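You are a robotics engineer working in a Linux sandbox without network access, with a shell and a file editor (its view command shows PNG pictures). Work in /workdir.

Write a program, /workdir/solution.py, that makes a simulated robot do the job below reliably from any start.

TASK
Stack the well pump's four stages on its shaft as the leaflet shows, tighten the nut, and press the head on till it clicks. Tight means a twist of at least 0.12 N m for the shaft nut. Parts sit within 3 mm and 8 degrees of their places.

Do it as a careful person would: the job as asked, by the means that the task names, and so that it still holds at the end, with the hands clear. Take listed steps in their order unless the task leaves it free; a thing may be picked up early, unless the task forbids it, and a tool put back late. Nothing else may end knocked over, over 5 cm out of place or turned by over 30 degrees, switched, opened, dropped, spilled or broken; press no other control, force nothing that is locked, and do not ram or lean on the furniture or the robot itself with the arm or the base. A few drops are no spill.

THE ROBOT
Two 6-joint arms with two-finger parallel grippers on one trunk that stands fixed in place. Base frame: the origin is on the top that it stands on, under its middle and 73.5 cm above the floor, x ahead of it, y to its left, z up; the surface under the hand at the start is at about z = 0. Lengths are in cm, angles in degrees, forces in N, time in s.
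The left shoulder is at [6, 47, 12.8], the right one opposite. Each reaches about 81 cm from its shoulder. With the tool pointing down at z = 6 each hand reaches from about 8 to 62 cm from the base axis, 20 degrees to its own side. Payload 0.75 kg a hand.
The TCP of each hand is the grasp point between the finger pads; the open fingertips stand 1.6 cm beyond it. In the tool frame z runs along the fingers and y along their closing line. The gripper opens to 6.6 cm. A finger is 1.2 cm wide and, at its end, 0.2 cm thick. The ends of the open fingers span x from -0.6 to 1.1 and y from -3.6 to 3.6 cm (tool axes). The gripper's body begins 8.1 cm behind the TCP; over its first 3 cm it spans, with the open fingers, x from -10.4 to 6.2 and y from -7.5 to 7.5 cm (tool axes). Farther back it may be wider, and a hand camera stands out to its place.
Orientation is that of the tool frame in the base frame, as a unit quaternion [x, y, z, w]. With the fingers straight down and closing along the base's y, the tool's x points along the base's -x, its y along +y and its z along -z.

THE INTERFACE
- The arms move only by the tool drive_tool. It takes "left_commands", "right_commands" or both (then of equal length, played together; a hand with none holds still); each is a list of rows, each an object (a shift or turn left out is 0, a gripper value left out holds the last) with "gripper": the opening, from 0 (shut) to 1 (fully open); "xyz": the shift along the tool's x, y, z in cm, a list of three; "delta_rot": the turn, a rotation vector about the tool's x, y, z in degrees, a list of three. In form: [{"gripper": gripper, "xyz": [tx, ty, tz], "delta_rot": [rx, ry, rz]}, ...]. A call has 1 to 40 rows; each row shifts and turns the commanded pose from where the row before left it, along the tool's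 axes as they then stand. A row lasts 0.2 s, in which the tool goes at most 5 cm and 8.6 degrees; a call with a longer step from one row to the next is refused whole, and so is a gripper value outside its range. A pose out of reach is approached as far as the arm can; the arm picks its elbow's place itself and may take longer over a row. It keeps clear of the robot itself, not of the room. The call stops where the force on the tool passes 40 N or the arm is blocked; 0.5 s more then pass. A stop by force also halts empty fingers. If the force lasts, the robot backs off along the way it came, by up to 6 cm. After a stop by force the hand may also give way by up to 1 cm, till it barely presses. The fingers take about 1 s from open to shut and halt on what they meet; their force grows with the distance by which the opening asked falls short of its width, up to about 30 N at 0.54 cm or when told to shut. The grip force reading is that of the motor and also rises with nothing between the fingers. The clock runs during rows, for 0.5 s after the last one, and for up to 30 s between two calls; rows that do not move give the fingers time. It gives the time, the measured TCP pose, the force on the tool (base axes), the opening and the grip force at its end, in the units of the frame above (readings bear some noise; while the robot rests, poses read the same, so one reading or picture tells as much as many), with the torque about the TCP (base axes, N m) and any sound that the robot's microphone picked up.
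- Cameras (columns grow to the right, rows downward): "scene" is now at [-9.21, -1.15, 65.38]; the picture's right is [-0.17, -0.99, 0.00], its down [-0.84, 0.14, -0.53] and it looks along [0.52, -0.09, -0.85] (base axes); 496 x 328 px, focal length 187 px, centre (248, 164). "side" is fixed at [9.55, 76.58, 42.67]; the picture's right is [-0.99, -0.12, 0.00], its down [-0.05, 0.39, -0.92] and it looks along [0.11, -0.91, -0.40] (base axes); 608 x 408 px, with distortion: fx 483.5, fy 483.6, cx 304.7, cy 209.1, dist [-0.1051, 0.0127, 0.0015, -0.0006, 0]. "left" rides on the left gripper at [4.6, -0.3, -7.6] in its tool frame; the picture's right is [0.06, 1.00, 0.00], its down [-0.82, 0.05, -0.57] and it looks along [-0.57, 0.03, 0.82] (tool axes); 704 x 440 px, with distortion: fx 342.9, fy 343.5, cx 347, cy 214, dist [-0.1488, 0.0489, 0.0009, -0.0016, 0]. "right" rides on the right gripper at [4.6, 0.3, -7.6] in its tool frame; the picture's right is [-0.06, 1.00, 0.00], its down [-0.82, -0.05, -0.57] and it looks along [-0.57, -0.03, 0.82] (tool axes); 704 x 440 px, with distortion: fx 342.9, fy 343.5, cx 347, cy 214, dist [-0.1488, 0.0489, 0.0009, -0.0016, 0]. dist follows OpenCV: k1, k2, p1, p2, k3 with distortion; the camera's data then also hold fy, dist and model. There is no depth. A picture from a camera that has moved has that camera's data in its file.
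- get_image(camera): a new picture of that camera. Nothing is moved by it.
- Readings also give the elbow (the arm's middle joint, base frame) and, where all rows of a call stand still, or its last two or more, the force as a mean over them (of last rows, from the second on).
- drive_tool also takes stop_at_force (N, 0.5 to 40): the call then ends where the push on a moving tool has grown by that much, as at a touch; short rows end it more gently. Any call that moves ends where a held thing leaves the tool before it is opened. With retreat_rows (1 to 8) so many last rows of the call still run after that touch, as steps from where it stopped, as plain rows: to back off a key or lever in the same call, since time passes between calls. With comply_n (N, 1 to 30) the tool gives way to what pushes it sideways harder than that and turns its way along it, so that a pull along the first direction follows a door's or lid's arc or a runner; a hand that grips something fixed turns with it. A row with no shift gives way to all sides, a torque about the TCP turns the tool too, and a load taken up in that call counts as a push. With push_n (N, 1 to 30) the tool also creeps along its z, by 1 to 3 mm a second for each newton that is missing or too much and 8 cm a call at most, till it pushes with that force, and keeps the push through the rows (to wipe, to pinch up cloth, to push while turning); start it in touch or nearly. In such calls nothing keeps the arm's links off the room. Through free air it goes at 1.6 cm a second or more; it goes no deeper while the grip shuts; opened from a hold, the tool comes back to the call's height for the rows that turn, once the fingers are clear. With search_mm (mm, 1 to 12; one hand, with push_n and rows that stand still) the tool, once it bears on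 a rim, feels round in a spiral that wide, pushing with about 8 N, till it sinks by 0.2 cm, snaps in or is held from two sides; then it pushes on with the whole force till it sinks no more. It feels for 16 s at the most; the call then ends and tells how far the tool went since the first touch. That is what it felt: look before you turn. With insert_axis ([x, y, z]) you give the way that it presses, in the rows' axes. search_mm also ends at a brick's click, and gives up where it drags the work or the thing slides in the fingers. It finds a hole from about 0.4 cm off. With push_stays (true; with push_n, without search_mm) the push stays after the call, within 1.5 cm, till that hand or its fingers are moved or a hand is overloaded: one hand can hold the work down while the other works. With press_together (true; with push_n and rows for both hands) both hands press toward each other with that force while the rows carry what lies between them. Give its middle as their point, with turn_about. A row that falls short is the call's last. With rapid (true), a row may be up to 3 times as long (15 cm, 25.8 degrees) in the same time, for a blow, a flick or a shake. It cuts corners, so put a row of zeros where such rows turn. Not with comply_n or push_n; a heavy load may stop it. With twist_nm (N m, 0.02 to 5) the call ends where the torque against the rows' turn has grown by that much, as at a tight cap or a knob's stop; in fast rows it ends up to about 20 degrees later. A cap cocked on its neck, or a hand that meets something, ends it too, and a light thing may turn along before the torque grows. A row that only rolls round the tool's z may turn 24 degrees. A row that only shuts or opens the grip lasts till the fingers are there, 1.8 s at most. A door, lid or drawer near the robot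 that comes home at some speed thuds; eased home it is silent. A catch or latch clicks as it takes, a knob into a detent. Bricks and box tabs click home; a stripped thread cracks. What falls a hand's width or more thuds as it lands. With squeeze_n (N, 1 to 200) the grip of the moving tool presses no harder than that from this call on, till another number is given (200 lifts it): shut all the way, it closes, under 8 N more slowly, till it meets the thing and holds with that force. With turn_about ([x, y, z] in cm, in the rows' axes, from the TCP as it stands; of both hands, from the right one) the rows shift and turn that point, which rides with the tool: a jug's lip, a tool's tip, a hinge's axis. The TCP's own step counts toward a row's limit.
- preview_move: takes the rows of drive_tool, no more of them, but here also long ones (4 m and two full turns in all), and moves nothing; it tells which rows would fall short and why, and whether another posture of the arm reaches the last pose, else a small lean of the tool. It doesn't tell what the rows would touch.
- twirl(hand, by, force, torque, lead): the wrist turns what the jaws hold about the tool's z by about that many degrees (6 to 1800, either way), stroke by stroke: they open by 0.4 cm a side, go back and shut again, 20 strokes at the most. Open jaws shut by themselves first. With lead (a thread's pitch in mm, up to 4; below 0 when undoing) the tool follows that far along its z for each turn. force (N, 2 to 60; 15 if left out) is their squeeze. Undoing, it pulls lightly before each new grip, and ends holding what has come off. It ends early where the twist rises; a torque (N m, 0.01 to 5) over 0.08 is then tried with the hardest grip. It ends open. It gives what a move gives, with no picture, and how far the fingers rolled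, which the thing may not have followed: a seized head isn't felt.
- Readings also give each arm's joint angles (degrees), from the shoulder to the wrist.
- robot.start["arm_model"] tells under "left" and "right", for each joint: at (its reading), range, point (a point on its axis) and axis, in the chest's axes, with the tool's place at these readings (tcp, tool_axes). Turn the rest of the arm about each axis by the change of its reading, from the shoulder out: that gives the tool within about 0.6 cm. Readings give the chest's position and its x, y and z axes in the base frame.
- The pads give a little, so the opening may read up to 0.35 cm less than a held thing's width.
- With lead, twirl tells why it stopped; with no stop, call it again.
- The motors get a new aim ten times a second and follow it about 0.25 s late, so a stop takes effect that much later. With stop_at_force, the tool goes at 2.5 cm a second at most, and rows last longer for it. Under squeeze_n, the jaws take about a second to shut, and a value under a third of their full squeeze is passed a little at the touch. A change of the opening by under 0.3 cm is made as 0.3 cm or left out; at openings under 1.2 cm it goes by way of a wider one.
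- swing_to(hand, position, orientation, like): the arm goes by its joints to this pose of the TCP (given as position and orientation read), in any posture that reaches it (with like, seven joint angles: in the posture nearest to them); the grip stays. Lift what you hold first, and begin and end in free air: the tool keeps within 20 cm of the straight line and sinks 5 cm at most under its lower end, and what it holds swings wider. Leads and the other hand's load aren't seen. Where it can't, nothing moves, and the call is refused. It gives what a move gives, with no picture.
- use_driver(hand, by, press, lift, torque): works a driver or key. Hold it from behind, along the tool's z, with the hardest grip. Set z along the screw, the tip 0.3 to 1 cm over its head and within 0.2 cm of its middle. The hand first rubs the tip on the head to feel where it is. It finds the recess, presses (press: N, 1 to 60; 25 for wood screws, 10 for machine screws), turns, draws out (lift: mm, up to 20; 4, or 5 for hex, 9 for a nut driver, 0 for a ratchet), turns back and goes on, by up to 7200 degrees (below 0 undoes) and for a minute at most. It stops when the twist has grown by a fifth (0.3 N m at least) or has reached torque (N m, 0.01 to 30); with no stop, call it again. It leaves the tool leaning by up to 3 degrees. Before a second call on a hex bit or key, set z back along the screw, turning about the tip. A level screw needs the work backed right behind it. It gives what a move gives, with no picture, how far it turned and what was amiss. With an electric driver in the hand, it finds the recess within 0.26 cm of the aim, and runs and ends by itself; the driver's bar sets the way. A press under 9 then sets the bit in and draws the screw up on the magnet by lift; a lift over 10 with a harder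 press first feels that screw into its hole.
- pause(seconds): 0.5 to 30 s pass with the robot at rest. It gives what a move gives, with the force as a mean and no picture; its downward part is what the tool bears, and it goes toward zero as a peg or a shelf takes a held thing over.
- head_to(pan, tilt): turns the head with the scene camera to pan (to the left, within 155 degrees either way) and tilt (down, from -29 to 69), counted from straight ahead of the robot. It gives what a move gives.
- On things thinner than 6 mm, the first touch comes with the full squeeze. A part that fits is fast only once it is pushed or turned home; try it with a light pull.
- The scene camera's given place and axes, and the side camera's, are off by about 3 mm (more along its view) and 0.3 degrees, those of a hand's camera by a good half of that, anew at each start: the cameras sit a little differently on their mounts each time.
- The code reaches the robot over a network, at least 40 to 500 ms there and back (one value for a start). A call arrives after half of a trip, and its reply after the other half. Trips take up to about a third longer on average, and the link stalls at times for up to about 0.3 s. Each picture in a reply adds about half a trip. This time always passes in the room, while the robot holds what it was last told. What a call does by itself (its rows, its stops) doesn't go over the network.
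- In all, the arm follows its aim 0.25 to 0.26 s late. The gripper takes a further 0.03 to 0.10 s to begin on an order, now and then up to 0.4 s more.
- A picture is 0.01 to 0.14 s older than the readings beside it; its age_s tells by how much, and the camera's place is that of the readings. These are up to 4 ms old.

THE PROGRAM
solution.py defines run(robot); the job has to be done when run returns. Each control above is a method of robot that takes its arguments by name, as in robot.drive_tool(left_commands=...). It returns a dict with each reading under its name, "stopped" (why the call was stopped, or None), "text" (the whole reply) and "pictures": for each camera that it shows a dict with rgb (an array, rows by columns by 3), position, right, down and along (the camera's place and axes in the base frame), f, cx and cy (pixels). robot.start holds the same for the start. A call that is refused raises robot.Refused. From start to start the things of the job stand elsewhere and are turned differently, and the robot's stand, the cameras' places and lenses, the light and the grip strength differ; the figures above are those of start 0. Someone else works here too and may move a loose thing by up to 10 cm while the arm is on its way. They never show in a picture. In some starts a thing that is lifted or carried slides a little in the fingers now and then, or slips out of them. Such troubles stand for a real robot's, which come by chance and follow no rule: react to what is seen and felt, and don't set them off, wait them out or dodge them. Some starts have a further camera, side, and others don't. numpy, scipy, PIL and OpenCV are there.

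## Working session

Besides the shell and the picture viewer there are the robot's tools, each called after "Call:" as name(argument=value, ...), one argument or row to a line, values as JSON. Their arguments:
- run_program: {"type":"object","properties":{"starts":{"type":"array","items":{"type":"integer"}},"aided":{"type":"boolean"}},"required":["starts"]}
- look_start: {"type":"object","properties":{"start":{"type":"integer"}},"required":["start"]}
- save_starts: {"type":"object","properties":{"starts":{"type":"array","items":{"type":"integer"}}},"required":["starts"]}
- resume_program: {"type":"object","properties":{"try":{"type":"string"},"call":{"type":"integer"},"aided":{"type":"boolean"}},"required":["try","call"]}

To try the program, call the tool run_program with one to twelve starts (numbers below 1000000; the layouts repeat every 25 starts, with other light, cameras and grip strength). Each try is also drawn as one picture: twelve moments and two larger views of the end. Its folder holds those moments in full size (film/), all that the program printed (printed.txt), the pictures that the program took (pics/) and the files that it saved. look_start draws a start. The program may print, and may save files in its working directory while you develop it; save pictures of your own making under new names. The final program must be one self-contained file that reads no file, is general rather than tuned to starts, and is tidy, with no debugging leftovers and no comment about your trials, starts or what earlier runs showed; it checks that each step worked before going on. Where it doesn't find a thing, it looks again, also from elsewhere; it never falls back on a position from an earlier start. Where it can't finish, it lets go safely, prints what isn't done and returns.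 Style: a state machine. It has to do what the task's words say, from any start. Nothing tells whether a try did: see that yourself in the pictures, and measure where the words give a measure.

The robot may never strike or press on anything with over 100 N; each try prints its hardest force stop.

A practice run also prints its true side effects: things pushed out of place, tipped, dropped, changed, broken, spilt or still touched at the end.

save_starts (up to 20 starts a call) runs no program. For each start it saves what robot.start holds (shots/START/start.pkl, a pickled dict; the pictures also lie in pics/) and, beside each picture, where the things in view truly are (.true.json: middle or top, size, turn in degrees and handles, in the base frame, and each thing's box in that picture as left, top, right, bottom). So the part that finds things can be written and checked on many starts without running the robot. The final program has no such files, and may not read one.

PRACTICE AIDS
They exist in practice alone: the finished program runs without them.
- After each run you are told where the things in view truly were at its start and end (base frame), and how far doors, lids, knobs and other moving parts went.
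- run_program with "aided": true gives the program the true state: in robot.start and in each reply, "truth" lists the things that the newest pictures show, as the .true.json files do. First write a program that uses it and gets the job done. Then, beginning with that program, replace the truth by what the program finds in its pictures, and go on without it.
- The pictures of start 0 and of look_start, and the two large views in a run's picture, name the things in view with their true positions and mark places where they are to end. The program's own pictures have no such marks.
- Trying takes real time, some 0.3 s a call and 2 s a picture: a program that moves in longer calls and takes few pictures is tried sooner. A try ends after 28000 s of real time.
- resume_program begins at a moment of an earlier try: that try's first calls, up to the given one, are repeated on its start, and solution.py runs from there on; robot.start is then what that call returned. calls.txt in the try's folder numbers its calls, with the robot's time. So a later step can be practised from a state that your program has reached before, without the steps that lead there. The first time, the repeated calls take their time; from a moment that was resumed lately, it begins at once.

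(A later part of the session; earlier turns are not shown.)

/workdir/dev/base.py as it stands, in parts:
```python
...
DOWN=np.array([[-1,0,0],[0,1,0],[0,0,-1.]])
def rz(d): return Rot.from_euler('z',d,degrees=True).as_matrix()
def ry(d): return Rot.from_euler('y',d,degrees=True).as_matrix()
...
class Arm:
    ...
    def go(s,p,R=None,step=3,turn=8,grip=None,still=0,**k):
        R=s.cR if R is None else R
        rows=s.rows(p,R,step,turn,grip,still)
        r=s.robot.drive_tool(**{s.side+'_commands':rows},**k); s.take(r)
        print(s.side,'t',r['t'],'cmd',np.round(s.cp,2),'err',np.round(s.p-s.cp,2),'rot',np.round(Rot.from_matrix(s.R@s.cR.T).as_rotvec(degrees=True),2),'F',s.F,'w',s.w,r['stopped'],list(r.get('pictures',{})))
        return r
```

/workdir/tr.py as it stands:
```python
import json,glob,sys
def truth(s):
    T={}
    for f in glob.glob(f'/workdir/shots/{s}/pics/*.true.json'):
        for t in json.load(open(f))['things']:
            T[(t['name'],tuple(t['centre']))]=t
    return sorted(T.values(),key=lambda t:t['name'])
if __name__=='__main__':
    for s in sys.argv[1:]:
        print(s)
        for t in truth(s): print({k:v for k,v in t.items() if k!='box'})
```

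View /workdir/runs/003_start0/film.png

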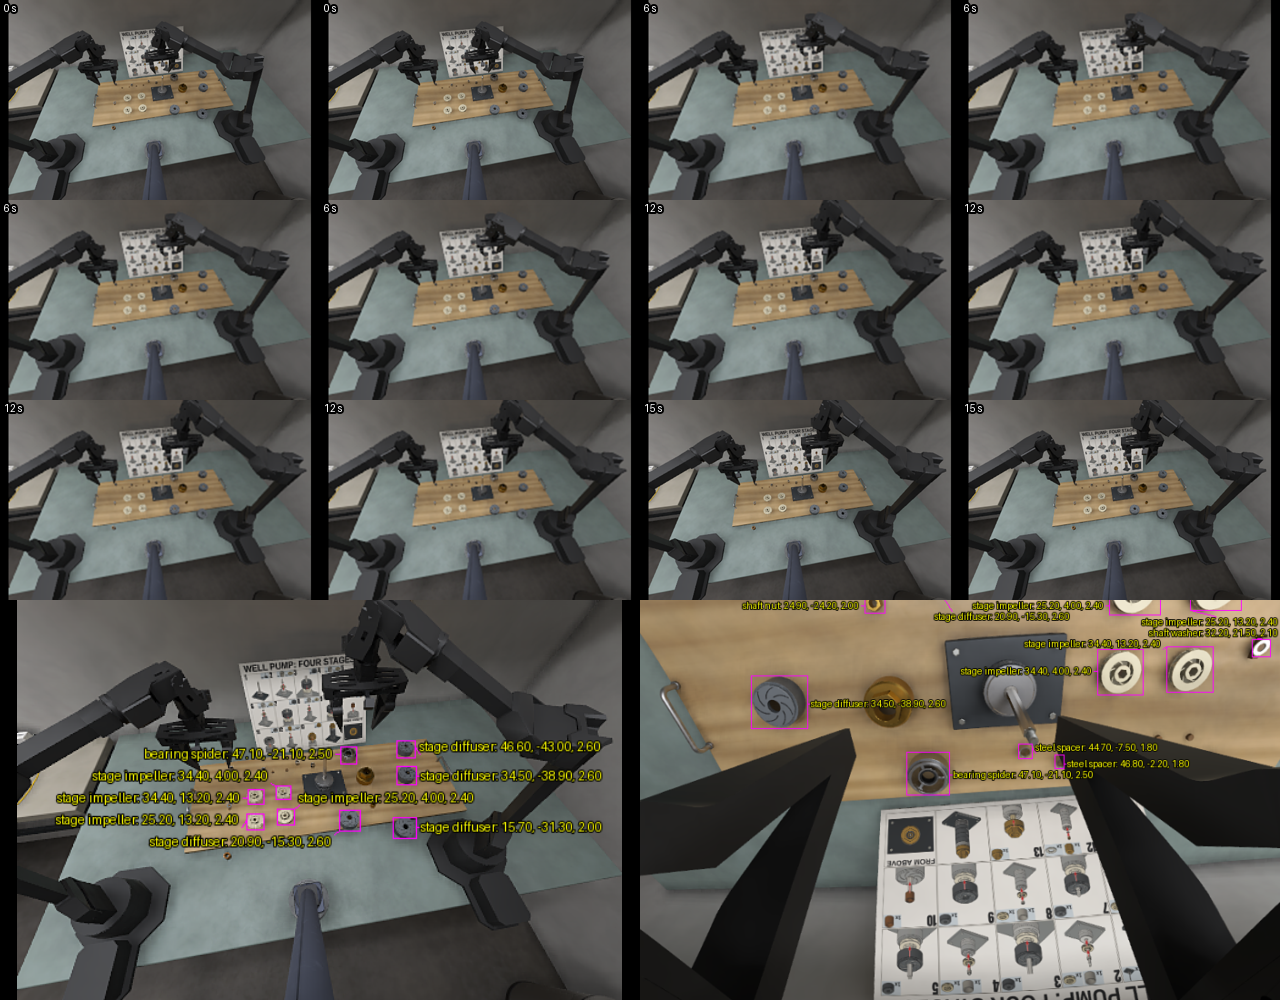

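```bash
cd /workdir; python3 - <<'E'
import cv2,numpy as np
ims=[cv2.imread(f'runs/003_start0/pics/{n:03d}_right.png')[::-1,::-1] for n in (2,4,6,9,11,13)]
cv2.imwrite('v.png',cv2.resize(np.vstack([np.hstack(ims[i*2:i*2+2]) for i in range(3)]),None,fx=1.4,fy=1.4,interpolation=cv2.INTER_CUBIC))
E
```

```text
(no output)
```

View /workdir/v.png

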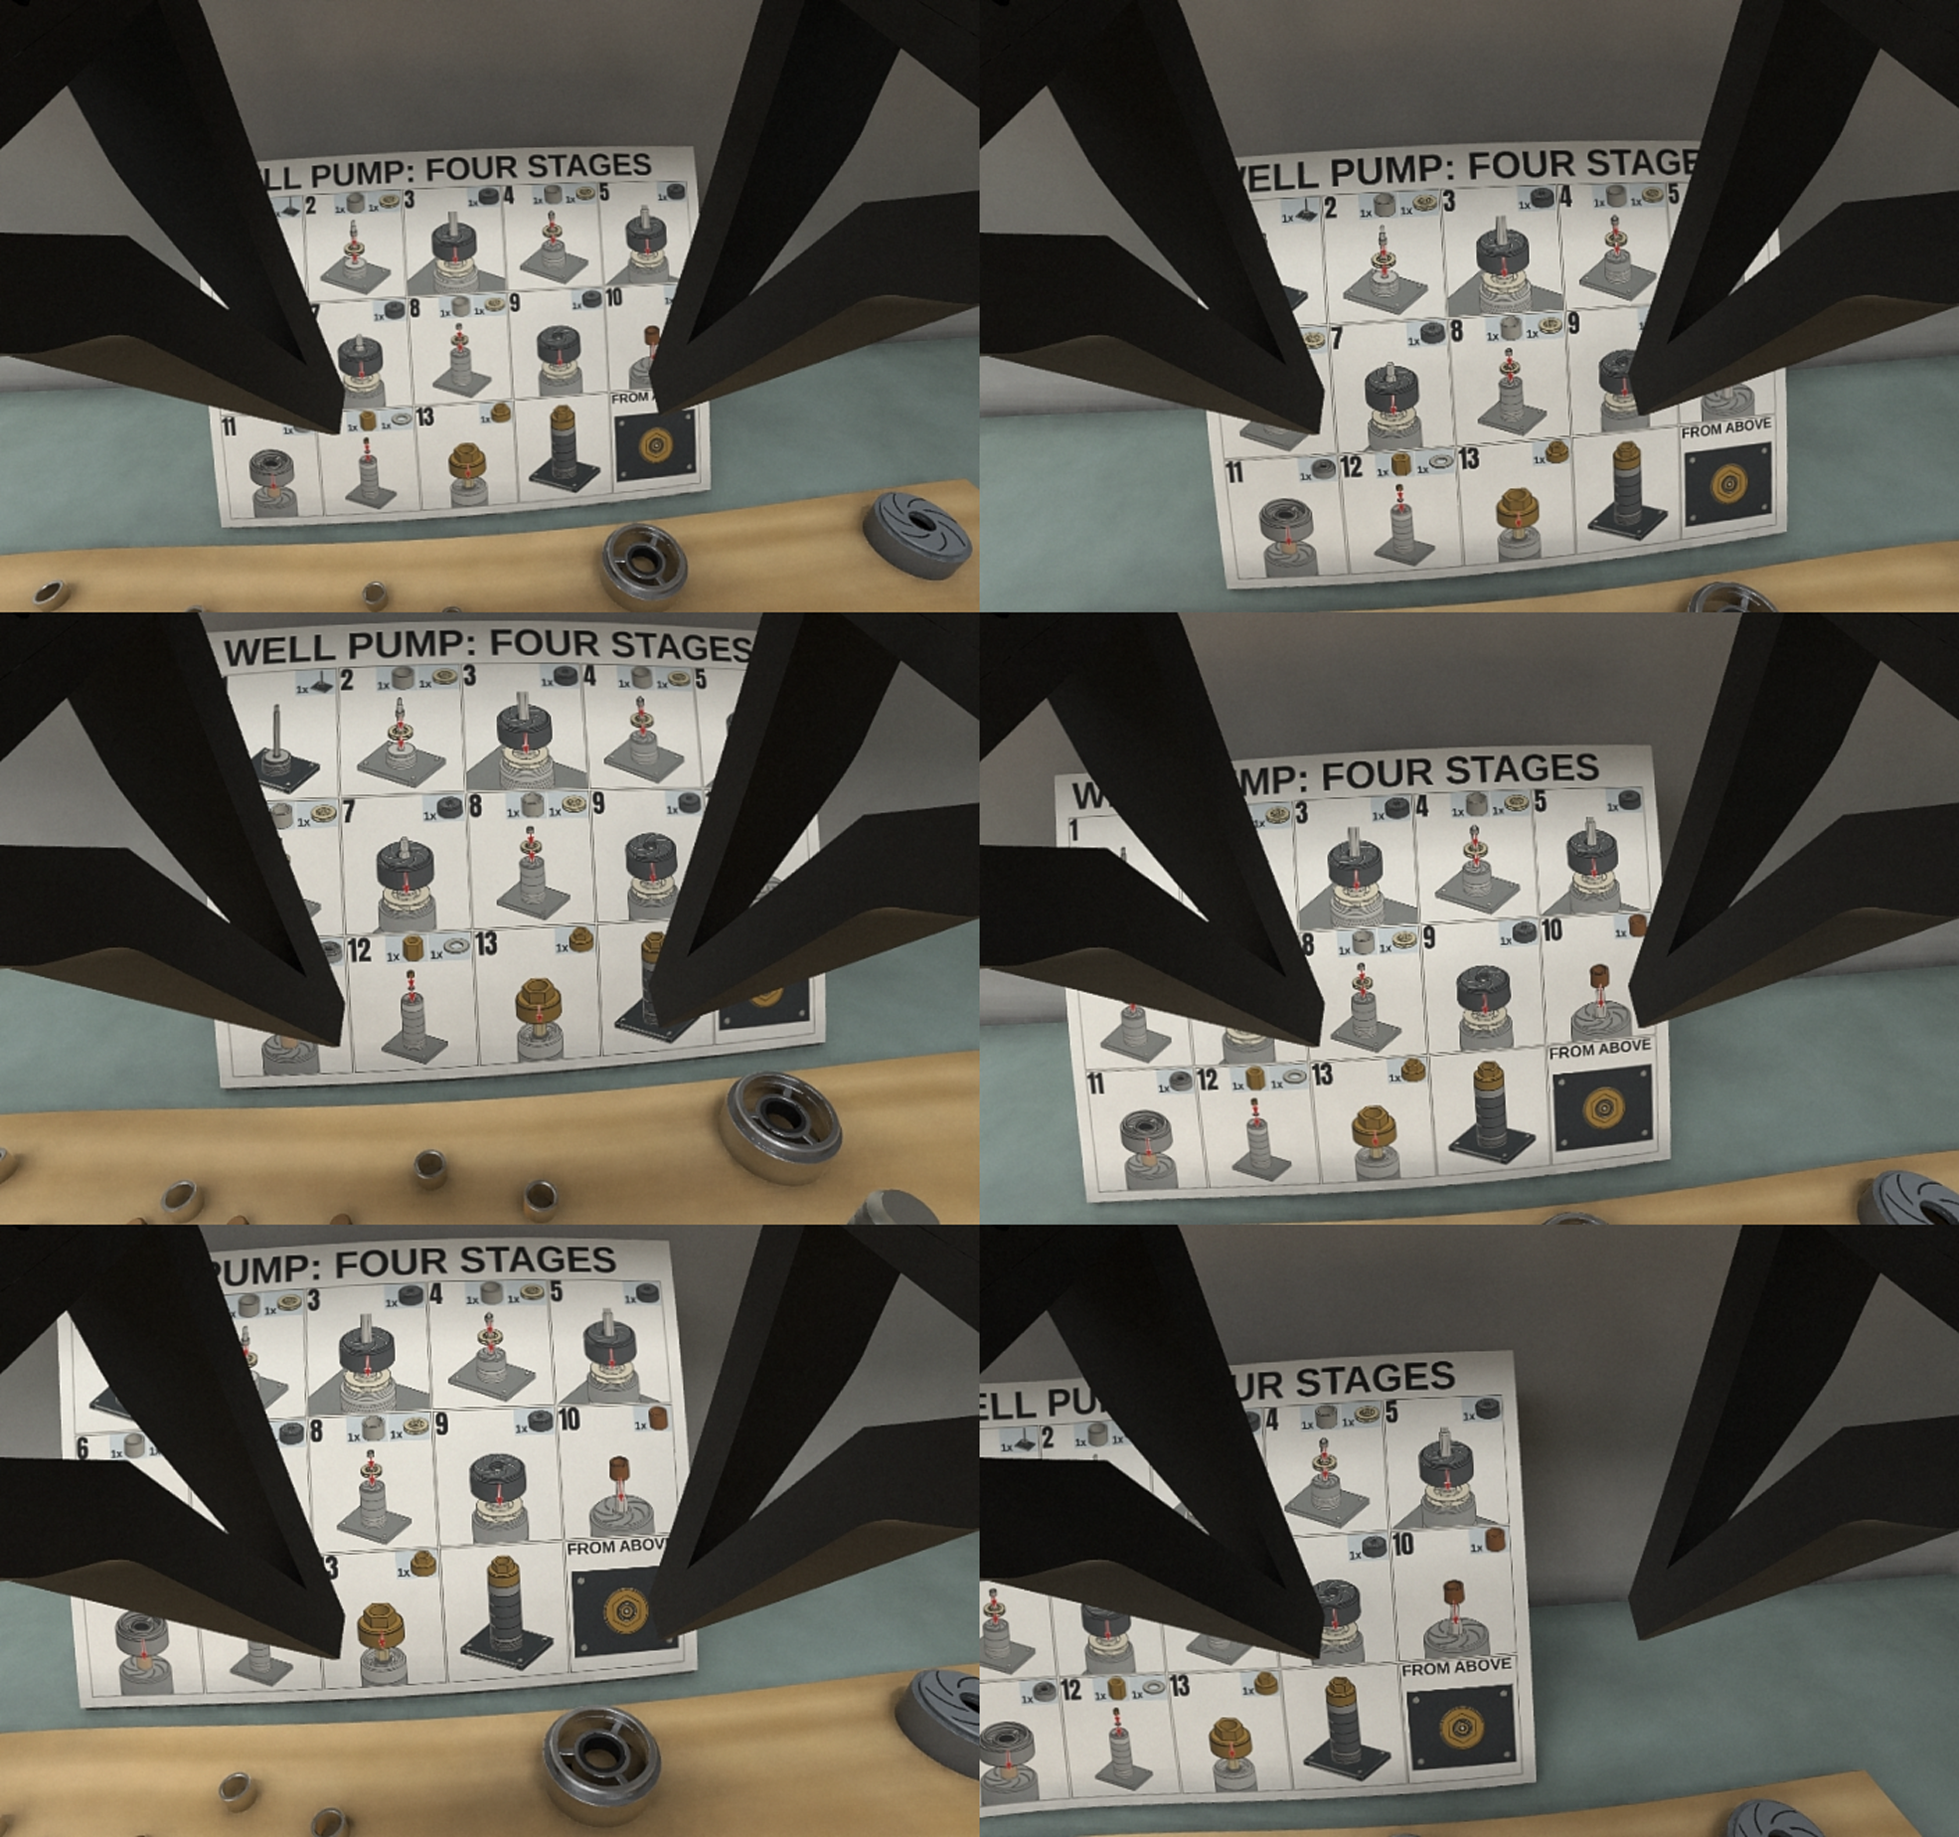

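```bash
cd /workdir; python3 - <<'E'
import cv2,numpy as np
im=cv2.imread(f'runs/003_start0/pics/006_right.png')[::-1,::-1]
cv2.imwrite('v.png',cv2.resize(im[20:340,150:520],None,fx=4.5,fy=4.5,interpolation=cv2.INTER_LANCZOS4))
E
```

```text
(no output)
```

View /workdir/v.png

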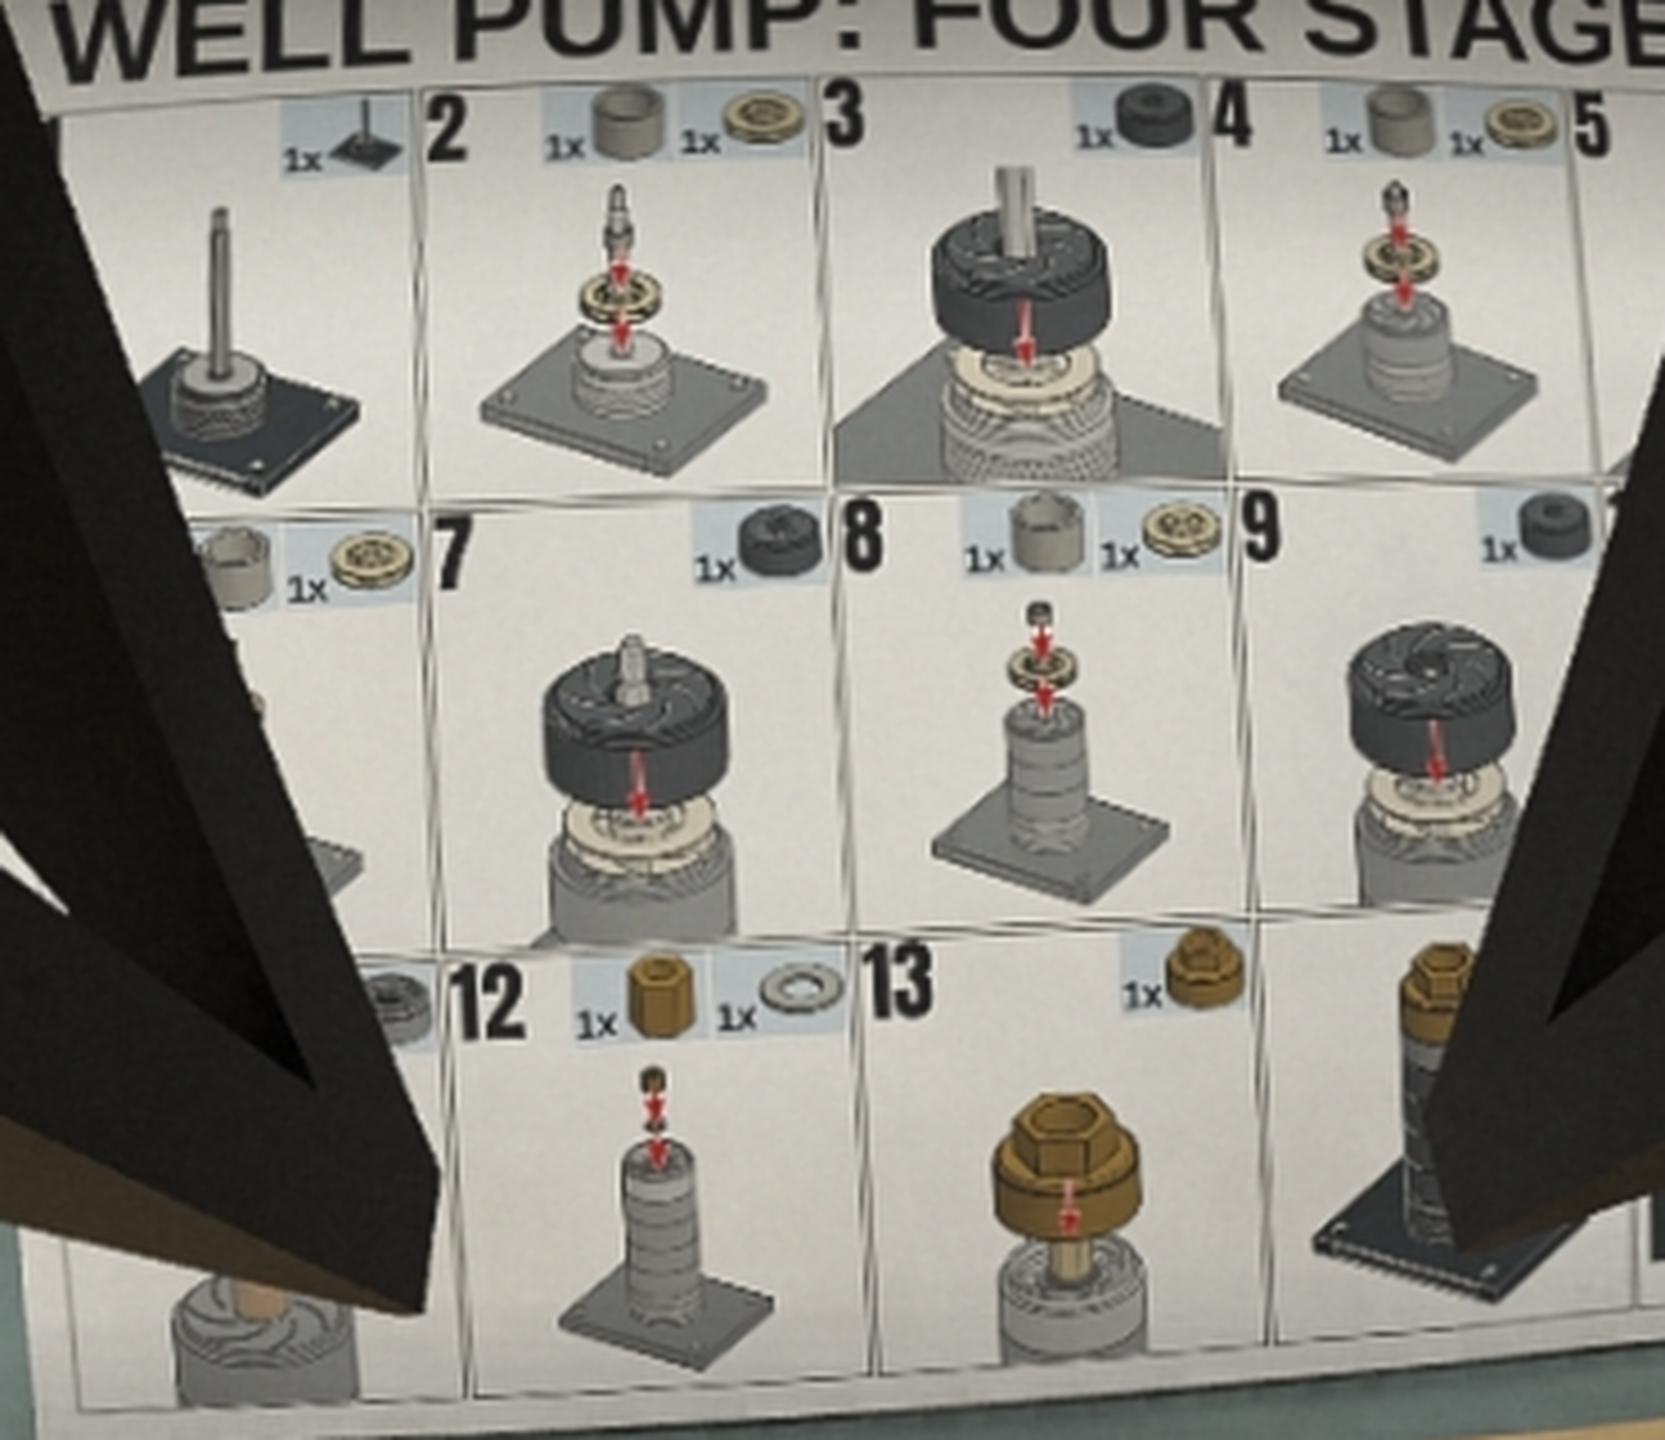

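```bash
cd /workdir
cat > dev/e2.py <<'E'
def shot(robot,A,name):
    r=robot.get_image(camera=A.side)
    LOG.append(dict(name=name,side=A.side,r={k:v for k,v in A.r.items() if k not in('pictures','text')},pic=r['pictures'][A.side]))
LOG=[]
def run(robot):
    R=Arm(robot,'right'); L=Arm(robot,'left')
    R.go([33,-14,26],DOWN)
    for x,y,z,yaw,t in [(34.4,-10,24,0,0),(34.4,-10,22,50,0),(36,-12,22,100,0),(34,-12,22,-40,0),(33,-11,22,50,20),(33,-11,22,50,40),(30,-15,20,50,45),(30,-15,16,50,45),(30,-15,12,50,45)]:
        R.go([x,y,z],rz(yaw)@DOWN@ry(-t),still=2); shot(robot,R,'shaft')
    R.go([30,-20,16],DOWN)
    for n,x,y,z in [('head',35,-25.5,10),('spider',47.1,-21.1,8),('diff',34.5,-38.9,8),('nut',24.9,-24.2,6),('diffT',15.7,-31.3,8)]:
        R.go([R.cp[0],R.cp[1],14],DOWN); R.go([x,y,14],DOWN)
        R.go([x,y,z],DOWN,still=2); shot(robot,R,n)
        R.go([x+2,y,z-1],DOWN,still=2); shot(robot,R,n)
    R.go([R.cp[0],R.cp[1],18],DOWN)
    for n,x,y,z in [('imp',34.4,13.2,7),('washer',32.2,21.5,6),('spacer',47.7,21.4,6),('bush',15.8,21.6,5.5)]:
        L.go([L.cp[0],L.cp[1],14],DOWN); L.go([x,y,14],DOWN)
        L.go([x,y,z],DOWN,still=2); shot(robot,L,n)
        L.go([x+2,y,z-1],DOWN,still=2); shot(robot,L,n)
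    L.go([30,20,14],DOWN)
    for g in (0.8,0.6,0.4,0.25,0.1,0):
        L.go(L.cp,DOWN,grip=g,still=4); shot(robot,L,'grip')
    pickle.dump(LOG,open('log.pkl','wb'))
E
cat dev/base.py dev/e2.py > solution.py
```

```text
(no output)
```

Call:
run_program(
  starts=[0],
)

```text
start 0: the program ran to its end; ended at 93 s after 88 calls; force stops 0; side effects: none; picture: runs/004_start0/film.png
truly, at the start (base frame, cm): stage impeller middle [25.2, 4.0, 2.4], turned -90.0 degrees; steel spacer middle [46.8, -2.2, 1.8], turned -55.0 degrees; stage diffuser middle [15.7, -31.3, 2.0], turned 87.0 degrees; stage impeller middle [25.2, 13.2, 2.4], turned -78.0 degrees; steel spacer middle [45.4, 10.1, 1.8], turned -84.0 degrees; stage diffuser middle [20.9, -15.3, 2.6], turned -47.0 degrees; stage impeller middle [34.4, 4.0, 2.4], turned -66.0 degrees; steel spacer middle [44.7, -7.5, 1.8], turned 57.0 degrees; stage diffuser middle [34.5, -38.9, 2.6], turned -98.0 degrees; stage impeller middle [34.4, 13.2, 2.4], turned -54.0 degrees; steel spacer middle [47.7, 21.4, 1.8], turned 51.0 degrees; stage diffuser middle [46.6, -43.0, 2.6], turned 53.0 degrees; bronze bush middle [15.8, 21.6, 0.8], turned -61.0 degrees; bearing spider middle [47.1, -21.1, 2.5], turned -9.0 degrees; shaft washer middle [32.2, 21.5, 2.1], turned -90.0 degrees; shaft nut middle [24.9, -24.2, 2.0], turned -24.0 degrees
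truly, at the end (base frame, cm): stage impeller middle [25.2, 4.0, 2.4], turned -90.0 degrees; steel spacer middle [46.8, -2.2, 1.8], turned -55.0 degrees; stage diffuser middle [15.7, -31.3, 2.0], turned 87.0 degrees; stage impeller middle [25.2, 13.2, 2.4], turned -78.0 degrees; steel spacer middle [45.4, 10.1, 1.8], turned -84.0 degrees; stage diffuser middle [20.9, -15.3, 2.6], turned -47.0 degrees; stage impeller middle [34.4, 4.0, 2.4], turned -66.0 degrees; steel spacer middle [44.7, -7.5, 1.8], turned 57.0 degrees; stage diffuser middle [34.5, -38.9, 2.6], turned -98.0 degrees; stage impeller middle [34.4, 13.2, 2.4], turned -54.0 degrees; steel spacer middle [47.7, 21.4, 1.8], turned 51.0 degrees; stage diffuser middle [46.6, -43.0, 2.6], turned 53.0 degrees; bronze bush middle [15.8, 21.6, 0.8], turned -61.0 degrees; bearing spider middle [47.1, -21.1, 2.5], turned -9.0 degrees; shaft washer middle [32.2, 21.5, 2.1], turned -90.0 degrees; shaft nut middle [24.9, -24.2, 2.0], turned -24.0 degrees
-0.1 -0.3  1.3] w 6.59 None []
left t 57.0 cmd [34.4 13.2 14. ] err [-0.34  0.24 -0.02] rot [0. 0. 0.] F [-3.1  3.2 -1.3] w 6.59 None []
left t 58.6 cmd [34.4 13.2  7. ] err [ 0.06 -0.29  0.65] rot [-0.46 -0.46  0.  ] F [ 0.3 -0.2  1.5] w 6.59 None []
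left t 60.0 cmd [36.4 13.2  6. ] err [-0.24  0.17  0.1 ] rot [0.23 0.23 0.11] F [-2.2  3.3  0.3] w 6.59 None []
left t 61.3 cmd [36.4 13.2 14. ] err [-0.09  0.04 -1.12] rot [1.15 1.03 0.  ] F [-0.2 -1.1 -2.5] w 6.59 None []
left t 62.7 cmd [32.2 21.5 14. ] err [ 0.04 -0.33 -0.33] rot [0.34 0.46 0.11] F [ 3.4 -1.7  0. ] w 6.59 None []
left t 64.3 cmd [32.2 21.5  6. ] err [ 0.15 -0.33  0.71] rot [-0.46 -0.46  0.  ] F [ 0.8 -0.8  1.4] w 6.59 None []
left t 65.6 cmd [34.2 21.5  5. ] err [-0.11  0.08  0.21] rot [0.   0.11 0.11] F [-2.6  2.7  0.4] w 6.59 None []
left t 66.9 cmd [34.2 21.5 14. ] err [-0.22  0.17 -1.08] rot [0.69 0.92 0.  ] F [ 0.3 -0.3 -1.1] w 6.59 None []
left t 68.5 cmd [47.7 21.4 14. ] err [-0.21  0.01 -0.09] rot [-0.11  0.23  0.11] F [-4.7  3.6 -1.5] w 6.59 None []
left t 70.1 cmd [47.7 21.4  6. ] err [ 0.15 -0.2   0.5 ] rot [-0.46 -0.23  0.11] F [ 0.4 -1.   0.9] w 6.59 None []
left t 71.4 cmd [49.7 21.4  5. ] err [-0.25 -0.21  0.11] rot [-0.23  0.23  0.11] F [-4.8  3.1  0. ] w 6.59 None []
left t 72.7 cmd [49.7 21.4 14. ] err [ 0.03 -0.07 -1.66] rot [0.69 1.72 0.  ] F [ 1.  -0.8 -1.3] w 6.59 None []
left t 75.7 cmd [15.8 21.6 14. ] err [ 0.01 -0.42 -0.17] rot [ 0.23 -0.11 -0.11] F [ 1.8 -3.5  0.4] w 6.59 None []
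left t 77.3 cmd [15.8 21.6  5.5] err [ 0.17 -0.4   0.34] rot [-0.57 -0.46  0.11] F [-0.9 -0.3  2.2] w 6.59 None []
left t 78.7 cmd [17.8 21.6  4.5] err [-0.13  0.08  0.13] rot [ 0.11 -0.23  0.  ] F [-0.9  2.8  0.8] w 6.59 None []
left t 80.6 cmd [30. 20. 14.] err [-0.35 -0.13 -0.15] rot [-0.11 -0.23  0.  ] F [-1.7  2.4 -0.4] w 6.59 None []
left t 82.4 cmd [30. 20. 14.] err [-0.3  -0.21 -0.08] rot [0.11 0.   0.  ] F [-2.4  2.9 -1.7] w 5.3 None []
left t 84.7 cmd [30. 20. 14.] err [-0.3  -0.21 -0.03] rot [0.23 0.11 0.  ] F [-2.   2.8 -0.7] w 4.0 None []
left t 86.6 cmd [30. 20. 14.] err [-0.24 -0.33 -0.02] rot [-0.23 -0.23  0.  ] F [-1.3  0.8 -0.8] w 2.59 None []
left t 88.6 cmd [30. 20. 14.] err [-0.24 -0.33 -0.02] rot [-0.23 -0.11  0.  ] F [0.6 0.8 0.1] w 1.6 None []
left t 90.5 cmd [30. 20. 14.] err [-0.23 -0.34 -0.02] rot [-0.23 -0.11  0.  ] F [-1.3  0.7 -0.8] w 0.61 None []
left t 92.4 cmd [30. 20. 14.] err [-0.23 -0.34 -0.02] rot [-0.23 -0.11  0.  ] F [-0.9  0.5 -0.9] w 0.0 None []
```

```bash
cd /workdir; head -40 runs/004_start0/printed.txt; cat > tools.py <<'E'
import cv2,numpy as np,pickle
def mont(ims,cols,out='v.png',scale=1,labels=None):
    h=max(i.shape[0] for i in ims); w=max(i.shape[1] for i in ims)
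    rows=(len(ims)+cols-1)//cols
    H,W=int(h*scale),int(w*scale)
    M=np.zeros((rows*H,cols*W,3),np.uint8)
    for k,i in enumerate(ims):
        if i.ndim==2: i=np.dstack([i]*3)
        i=np.clip(i,0,255).astype(np.uint8)
        j=cv2.resize(i,(int(i.shape[1]*scale),int(i.shape[0]*scale)),interpolation=cv2.INTER_CUBIC if scale>1 else cv2.INTER_AREA)
        if labels: cv2.putText(j,str(labels[k]),(3,14),0,0.5,(255,255,0),1)
        M[k//cols*H:k//cols*H+j.shape[0],k%cols*W:k%cols*W+j.shape[1]]=j
    cv2.imwrite('/workdir/'+out,M[...,::-1])
def load(p): return pickle.load(open(p,'rb'))
E
python3 - <<'E'
from tools import *
L=load('runs/004_start0/log.pkl')
mont([l['pic']['rgb'] for l in L[:9]],3,scale=0.9)
mont([l['pic']['rgb'][0:260,200:500] for l in L[9:27]],6,scale=1.05,out='v2.png')
E
```

```text
right t 1.2 cmd [ 33. -14.  26.] err [ 0.14  0.42 -0.54] rot [-0.46  0.46 -0.23] F [4.1 3.6 2.1] w 6.59 None []
right t 2.6 cmd [ 34.4 -10.   24. ] err [-0.09 -0.04  0.13] rot [ 0.23 -0.23  0.11] F [-3.3 -5.7 -3.8] w 6.59 None []
right t 5.1 cmd [ 34.4 -10.   22. ] err [-0.02  0.15 -0.37] rot [-0.04  0.36 -0.46] F [2.6 4.2 2.4] w 6.59 None []
right t 7.7 cmd [ 36. -12.  22.] err [ 0.    0.25 -0.67] rot [-0.38  0.62 -0.18] F [4.6 4.5 1.3] w 6.59 None []
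right t 12.4 cmd [ 34. -12.  22.] err [ 0.29 -0.05 -0.71] rot [-0.35  0.37 -0.13] F [3.9 4.7 1. ] w 6.59 None []
right t 15.9 cmd [ 33. -11.  22.] err [-0.18  0.15 -0.5 ] rot [-0.56  0.04 -0.1 ] F [2.9 3.8 0.3] w 6.59 None []
right t 17.6 cmd [ 33. -11.  22.] err [-0.03 -0.04 -0.42] rot [-0.18  0.61 -0.12] F [2.4 3.1 0.9] w 6.59 None []
right t 19.2 cmd [ 30. -15.  20.] err [-0.06  0.05 -0.28] rot [-0.33  0.21  0.01] F [2.1 2.7 0.1] w 6.59 None []
right t 20.7 cmd [ 30. -15.  16.] err [-0.13 -0.05  0.65] rot [ 0.47 -0.38  0.07] F [-0.3  0.4  2.1] w 6.59 None []
right t 22.2 cmd [ 30. -15.  12.] err [-0.03 -0.06  0.52] rot [ 0.49 -0.32 -0.07] F [-0.5  0.7  1.9] w 6.59 None []
right t 25.0 cmd [ 30. -20.  16.] err [-0.23 -0.28  0.06] rot [ 0.46 -0.34  0.23] F [-2.4 -2.4 -1.7] w 6.59 None []
right t 25.8 cmd [ 30. -20.  14.] err [-0.01 -0.03  0.48] rot [ 0.69 -0.57  0.23] F [ 0.  -0.9  0.9] w 6.59 None []
right t 26.9 cmd [ 35.  -25.5  14. ] err [-0.02 -0.05  0.19] rot [ 0.69 -0.46 -0.11] F [0.9 0.4 1.9] w 6.59 None []
right t 28.3 cmd [ 35.  -25.5  10. ] err [-0.14 -0.12  0.3 ] rot [ 0.69 -0.46 -0.11] F [0.7 0.7 2.5] w 6.59 None []
right t 29.7 cmd [ 37.  -25.5   9. ] err [-0.35 -0.24 -0.04] rot [0.34 0.11 0.  ] F [-2.5 -1.8  0.2] w 6.59 None []
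right t 30.8 cmd [ 37.  -25.5  14. ] err [-0.31 -0.25 -0.9 ] rot [-0.23  0.92  0.11] F [-0.3  0.2 -1.8] w 6.59 None []
right t 32.2 cmd [ 47.1 -21.1  14. ] err [-0.38 -0.16  0.15] rot [0.34 0.   0.  ] F [-4.3 -2.2 -1.3] w 6.59 None []
right t 33.6 cmd [ 47.1 -21.1   8. ] err [-0.06  0.02  0.8 ] rot [ 0.69 -0.34  0.  ] F [ 0.8 -0.6  2.5] w 6.59 None []
right t 34.9 cmd [ 49.1 -21.1   7. ] err [-0.1  -0.21  0.34] rot [ 0.34  0.11 -0.11] F [-4.6 -3.2 -0.1] w 6.59 None []
right t 36.2 cmd [ 49.1 -21.1  14. ] err [-0.09 -0.18 -1.33] rot [-0.46  1.49  0.  ] F [ 1.4 -0.3 -2.4] w 6.59 None []
right t 38.4 cmd [ 34.5 -38.9  14. ] err [-0.18 -0.17 -0.13] rot [0.57 0.46 0.  ] F [3.1 0.3 0.9] w 6.59 None []
right t 39.8 cmd [ 34.5 -38.9   8. ] err [ 0.02 -0.05  0.26] rot [ 0.92 -0.46  0.11] F [-0.2  0.   1.4] w 6.59 None []
right t 41.1 cmd [ 36.5 -38.9   7. ] err [-0.57  0.01 -0.08] rot [0.69 0.34 0.11] F [-2.1 -0.5  0.4] w 6.59 None []
right t 42.5 cmd [ 36.5 -38.9  14. ] err [-0.35  0.09 -0.81] rot [0.57 1.03 0.34] F [ 0.1  0.  -1.7] w 6.59 None []
right t 44.5 cmd [ 24.9 -24.2  14. ] err [-0.26 -0.21  0.18] rot [0.34 0.   0.11] F [-1.3 -2.7 -1.9] w 6.59 None []
right t 46.1 cmd [ 24.9 -24.2   6. ] err [-0.05  0.16  0.51] rot [ 0.92 -0.46  0.  ] F [ 1.  -0.3  2.2] w 6.59 None []
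right t 47.4 cmd [ 26.9 -24.2   5. ] err [-0.52 -0.13  0.15] rot [ 0.23  0.   -0.11] F [-1.5 -3.  -0.2] w 6.59 None []
right t 48.7 cmd [ 26.9 -24.2  14. ] err [-0.47 -0.11 -0.77] rot [-0.23  0.46  0.  ] F [-0.4  0.2 -2.8] w 6.59 None []
right t 50.3 cmd [ 15.7 -31.3  14. ] err [-0.12  0.33  0.23] rot [ 0.8  -0.46  0.  ] F [1.4 2.2 0.4] w 6.59 None []
right t 51.7 cmd [ 15.7 -31.3   8. ] err [0.11 0.43 0.34] rot [ 1.03 -0.57 -0.11] F [ 0.3 -0.2  1.6] w 6.59 None []
right t 53.0 cmd [ 17.7 -31.3   7. ] err [-0.14  0.08  0.16] rot [ 0.34 -0.34  0.  ] F [-1.1 -1.2 -0.4] w 6.59 None []
right t 54.5 cmd [ 17.7 -31.3  18. ] err [-0.26 -0.28 -0.45] rot [0. 0. 0.] F [ 0.4 -0.3 -1.7] w 6.59 None []
left t 56.0 cmd [30.68 17.38 14.  ] err [-0.08 -0.02  0.44] rot [-0.46 -0.46  0.11] F [-0.1 -0.3  1.3] w 6.59 None []
left t 57.0 cmd [34.4 13.2 14. ] err [-0.34  0.24 -0.02] rot [0. 0. 0.] F [-3.1  3.2 -1.3] w 6.59 None []
left t 58.6 cmd [34.4 13.2  7. ] err [ 0.06 -0.29  0.65] rot [-0.46 -0.46  0.  ] F [ 0.3 -0.2  1.5] w 6.59 None []
left t 60.0 cmd [36.4 13.2  6. ] err [-0.24  0.17  0.1 ] rot [0.23 0.23 0.11] F [-2.2  3.3  0.3] w 6.59 None []
left t 61.3 cmd [36.4 13.2 14. ] err [-0.09  0.04 -1.12] rot [1.15 1.03 0.  ] F [-0.2 -1.1 -2.5] w 6.59 None []
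left t 62.7 cmd [32.2 21.5 14. ] err [ 0.04 -0.33 -0.33] rot [0.34 0.46 0.11] F [ 3.4 -1.7  0. ] w 6.59 None []
left t 64.3 cmd [32.2 21.5  6. ] err [ 0.15 -0.33  0.71] rot [-0.46 -0.46  0.  ] F [ 0.8 -0.8  1.4] w 6.59 None []
left t 65.6 cmd [34.2 21.5  5. ] err [-0.11  0.08  0.21] rot [0.   0.11 0.11] F [-2.6  2.7  0.4] w 6.59 None []
```

View /workdir/v.png

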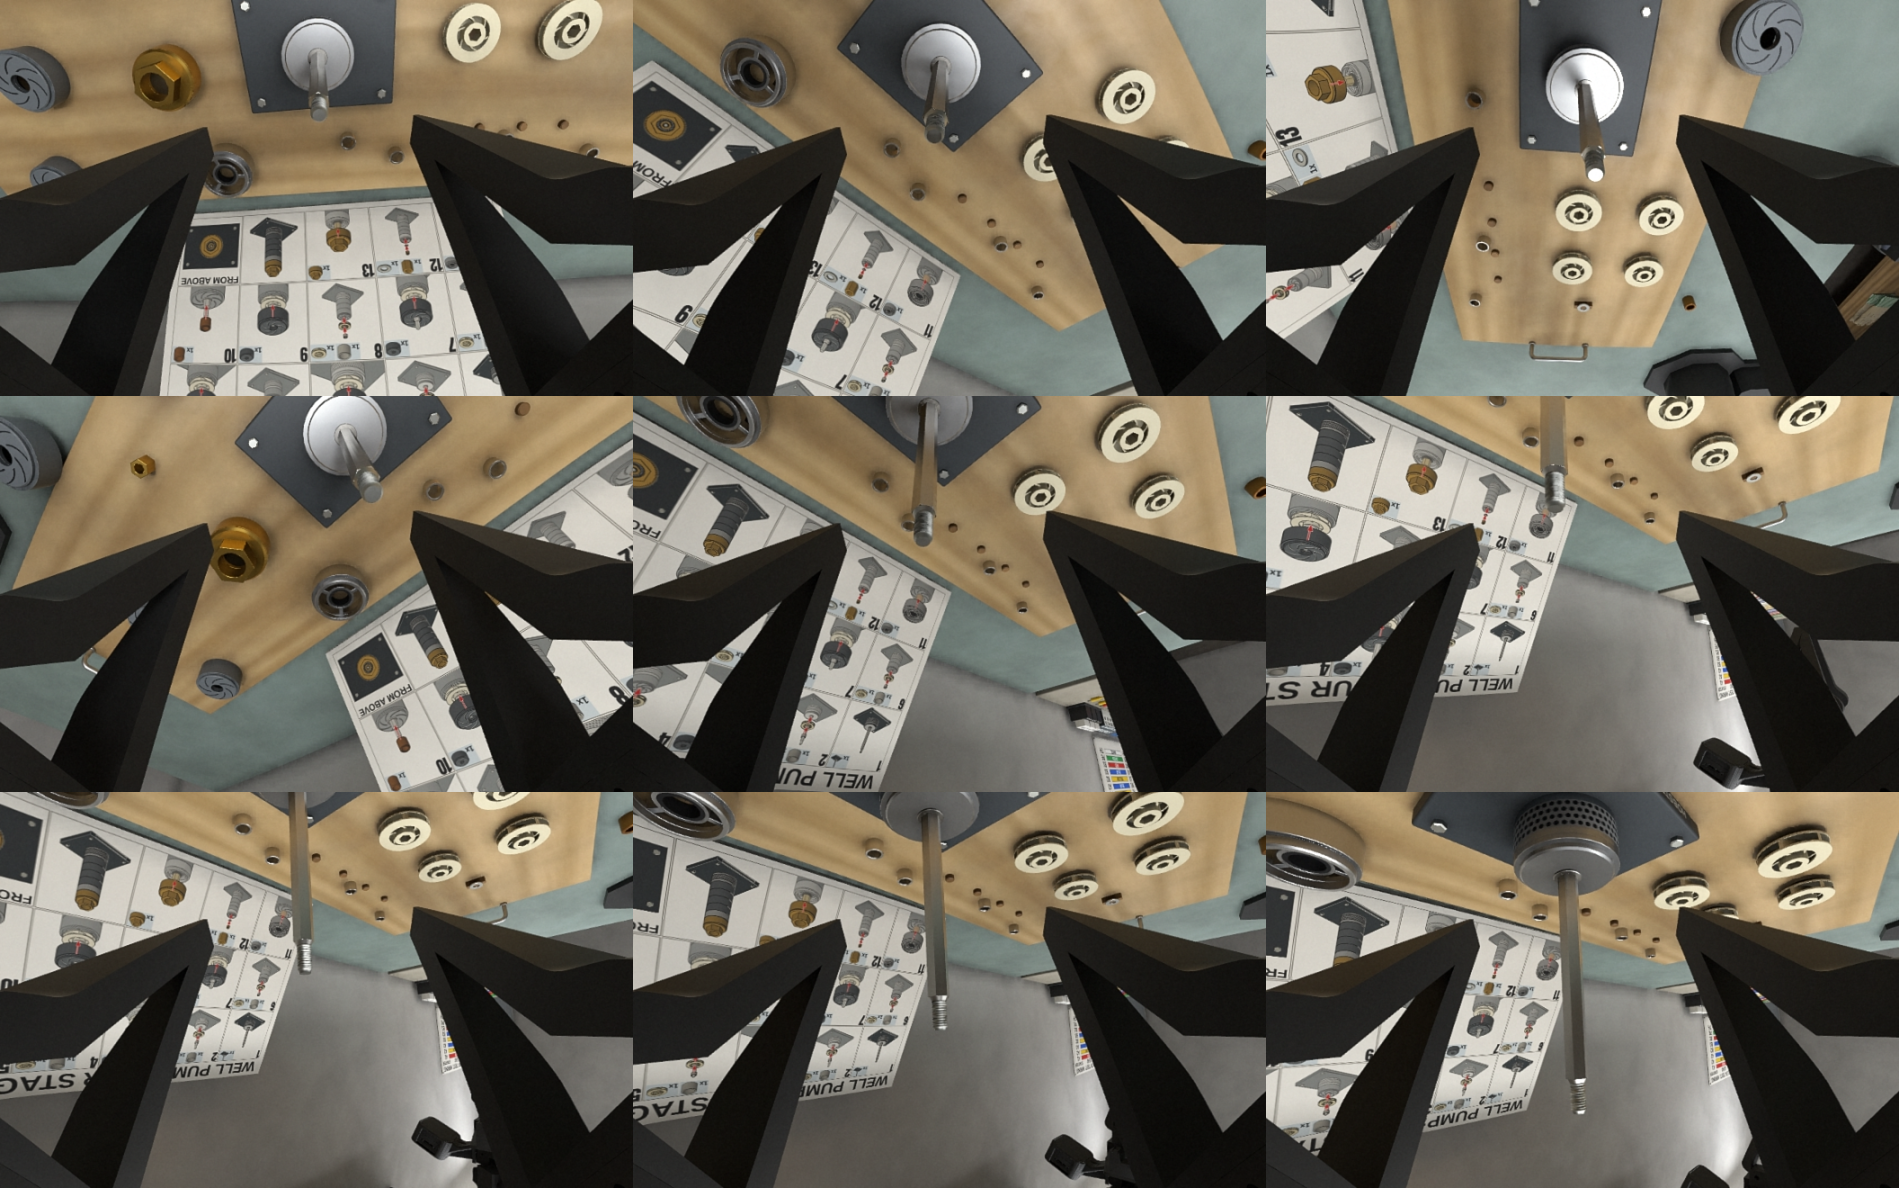

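View /workdir/v2.png

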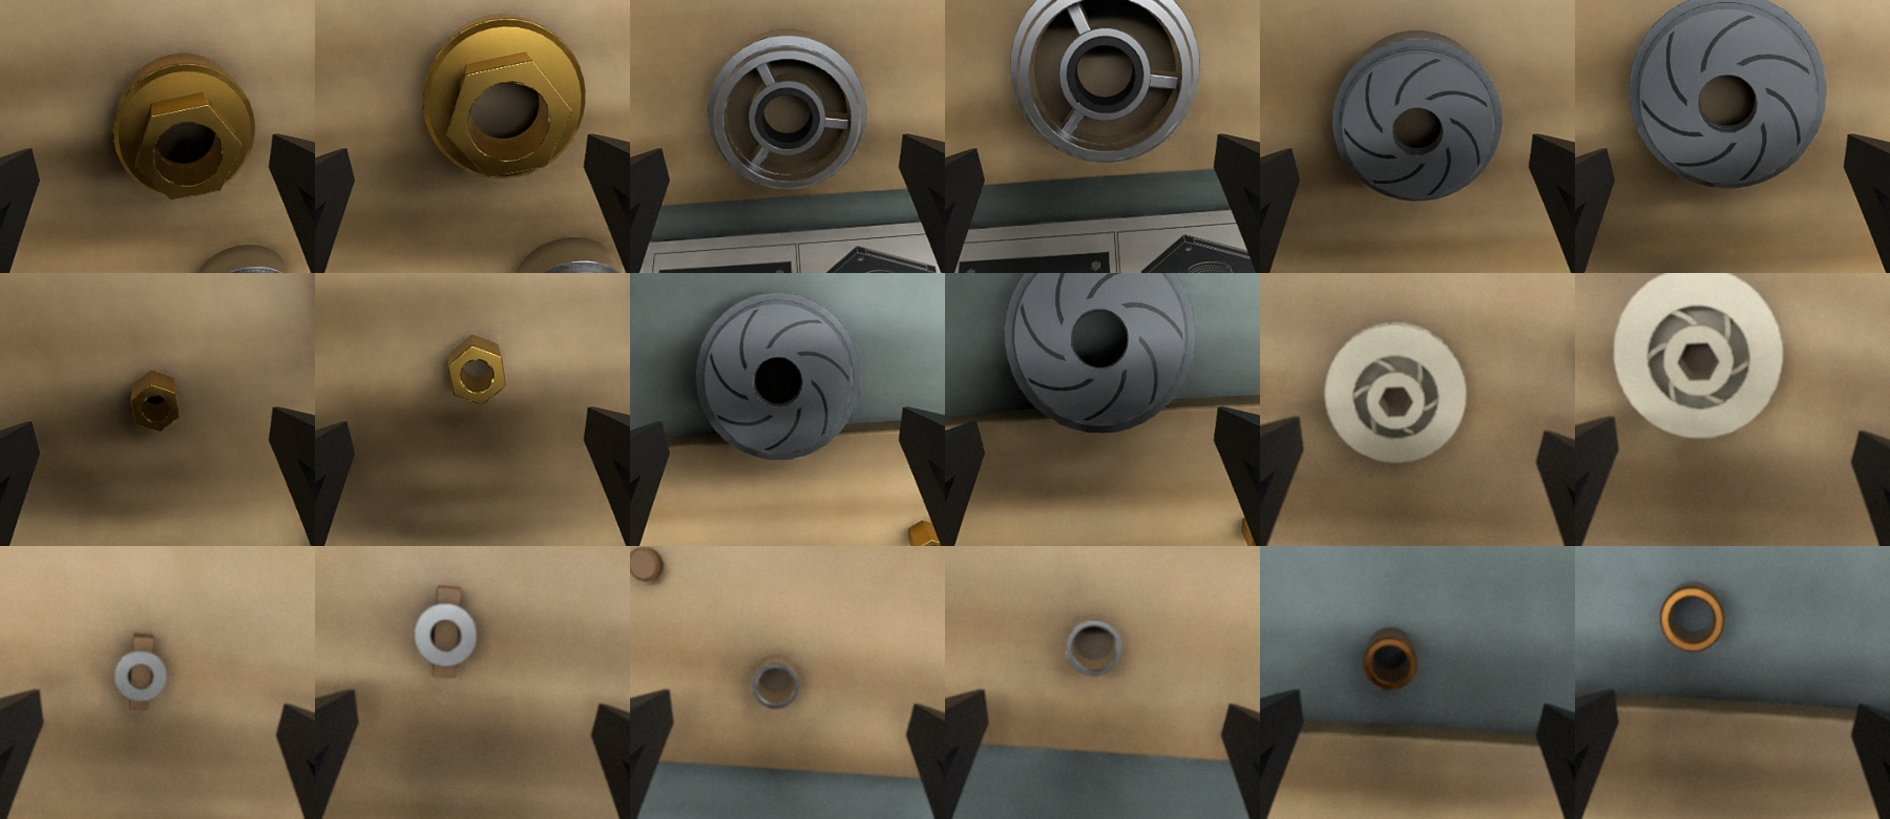

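```bash
cd /workdir; python3 - <<'E'
from tools import *
L=load('runs/004_start0/log.pkl')
c=[(0,353,105),(2,365,180),(3,410,95),(4,325,135),(5,320,85),(8,347,325)]
mont([L[i]['pic']['rgb'][max(0,v-55):v+45,u-40:u+40] for i,u,v in c],6,scale=4)
mont([l['pic']['rgb'] for l in L[27:33]],3,scale=0.9,out='v2.png')
E
```

```text
(no output)
```

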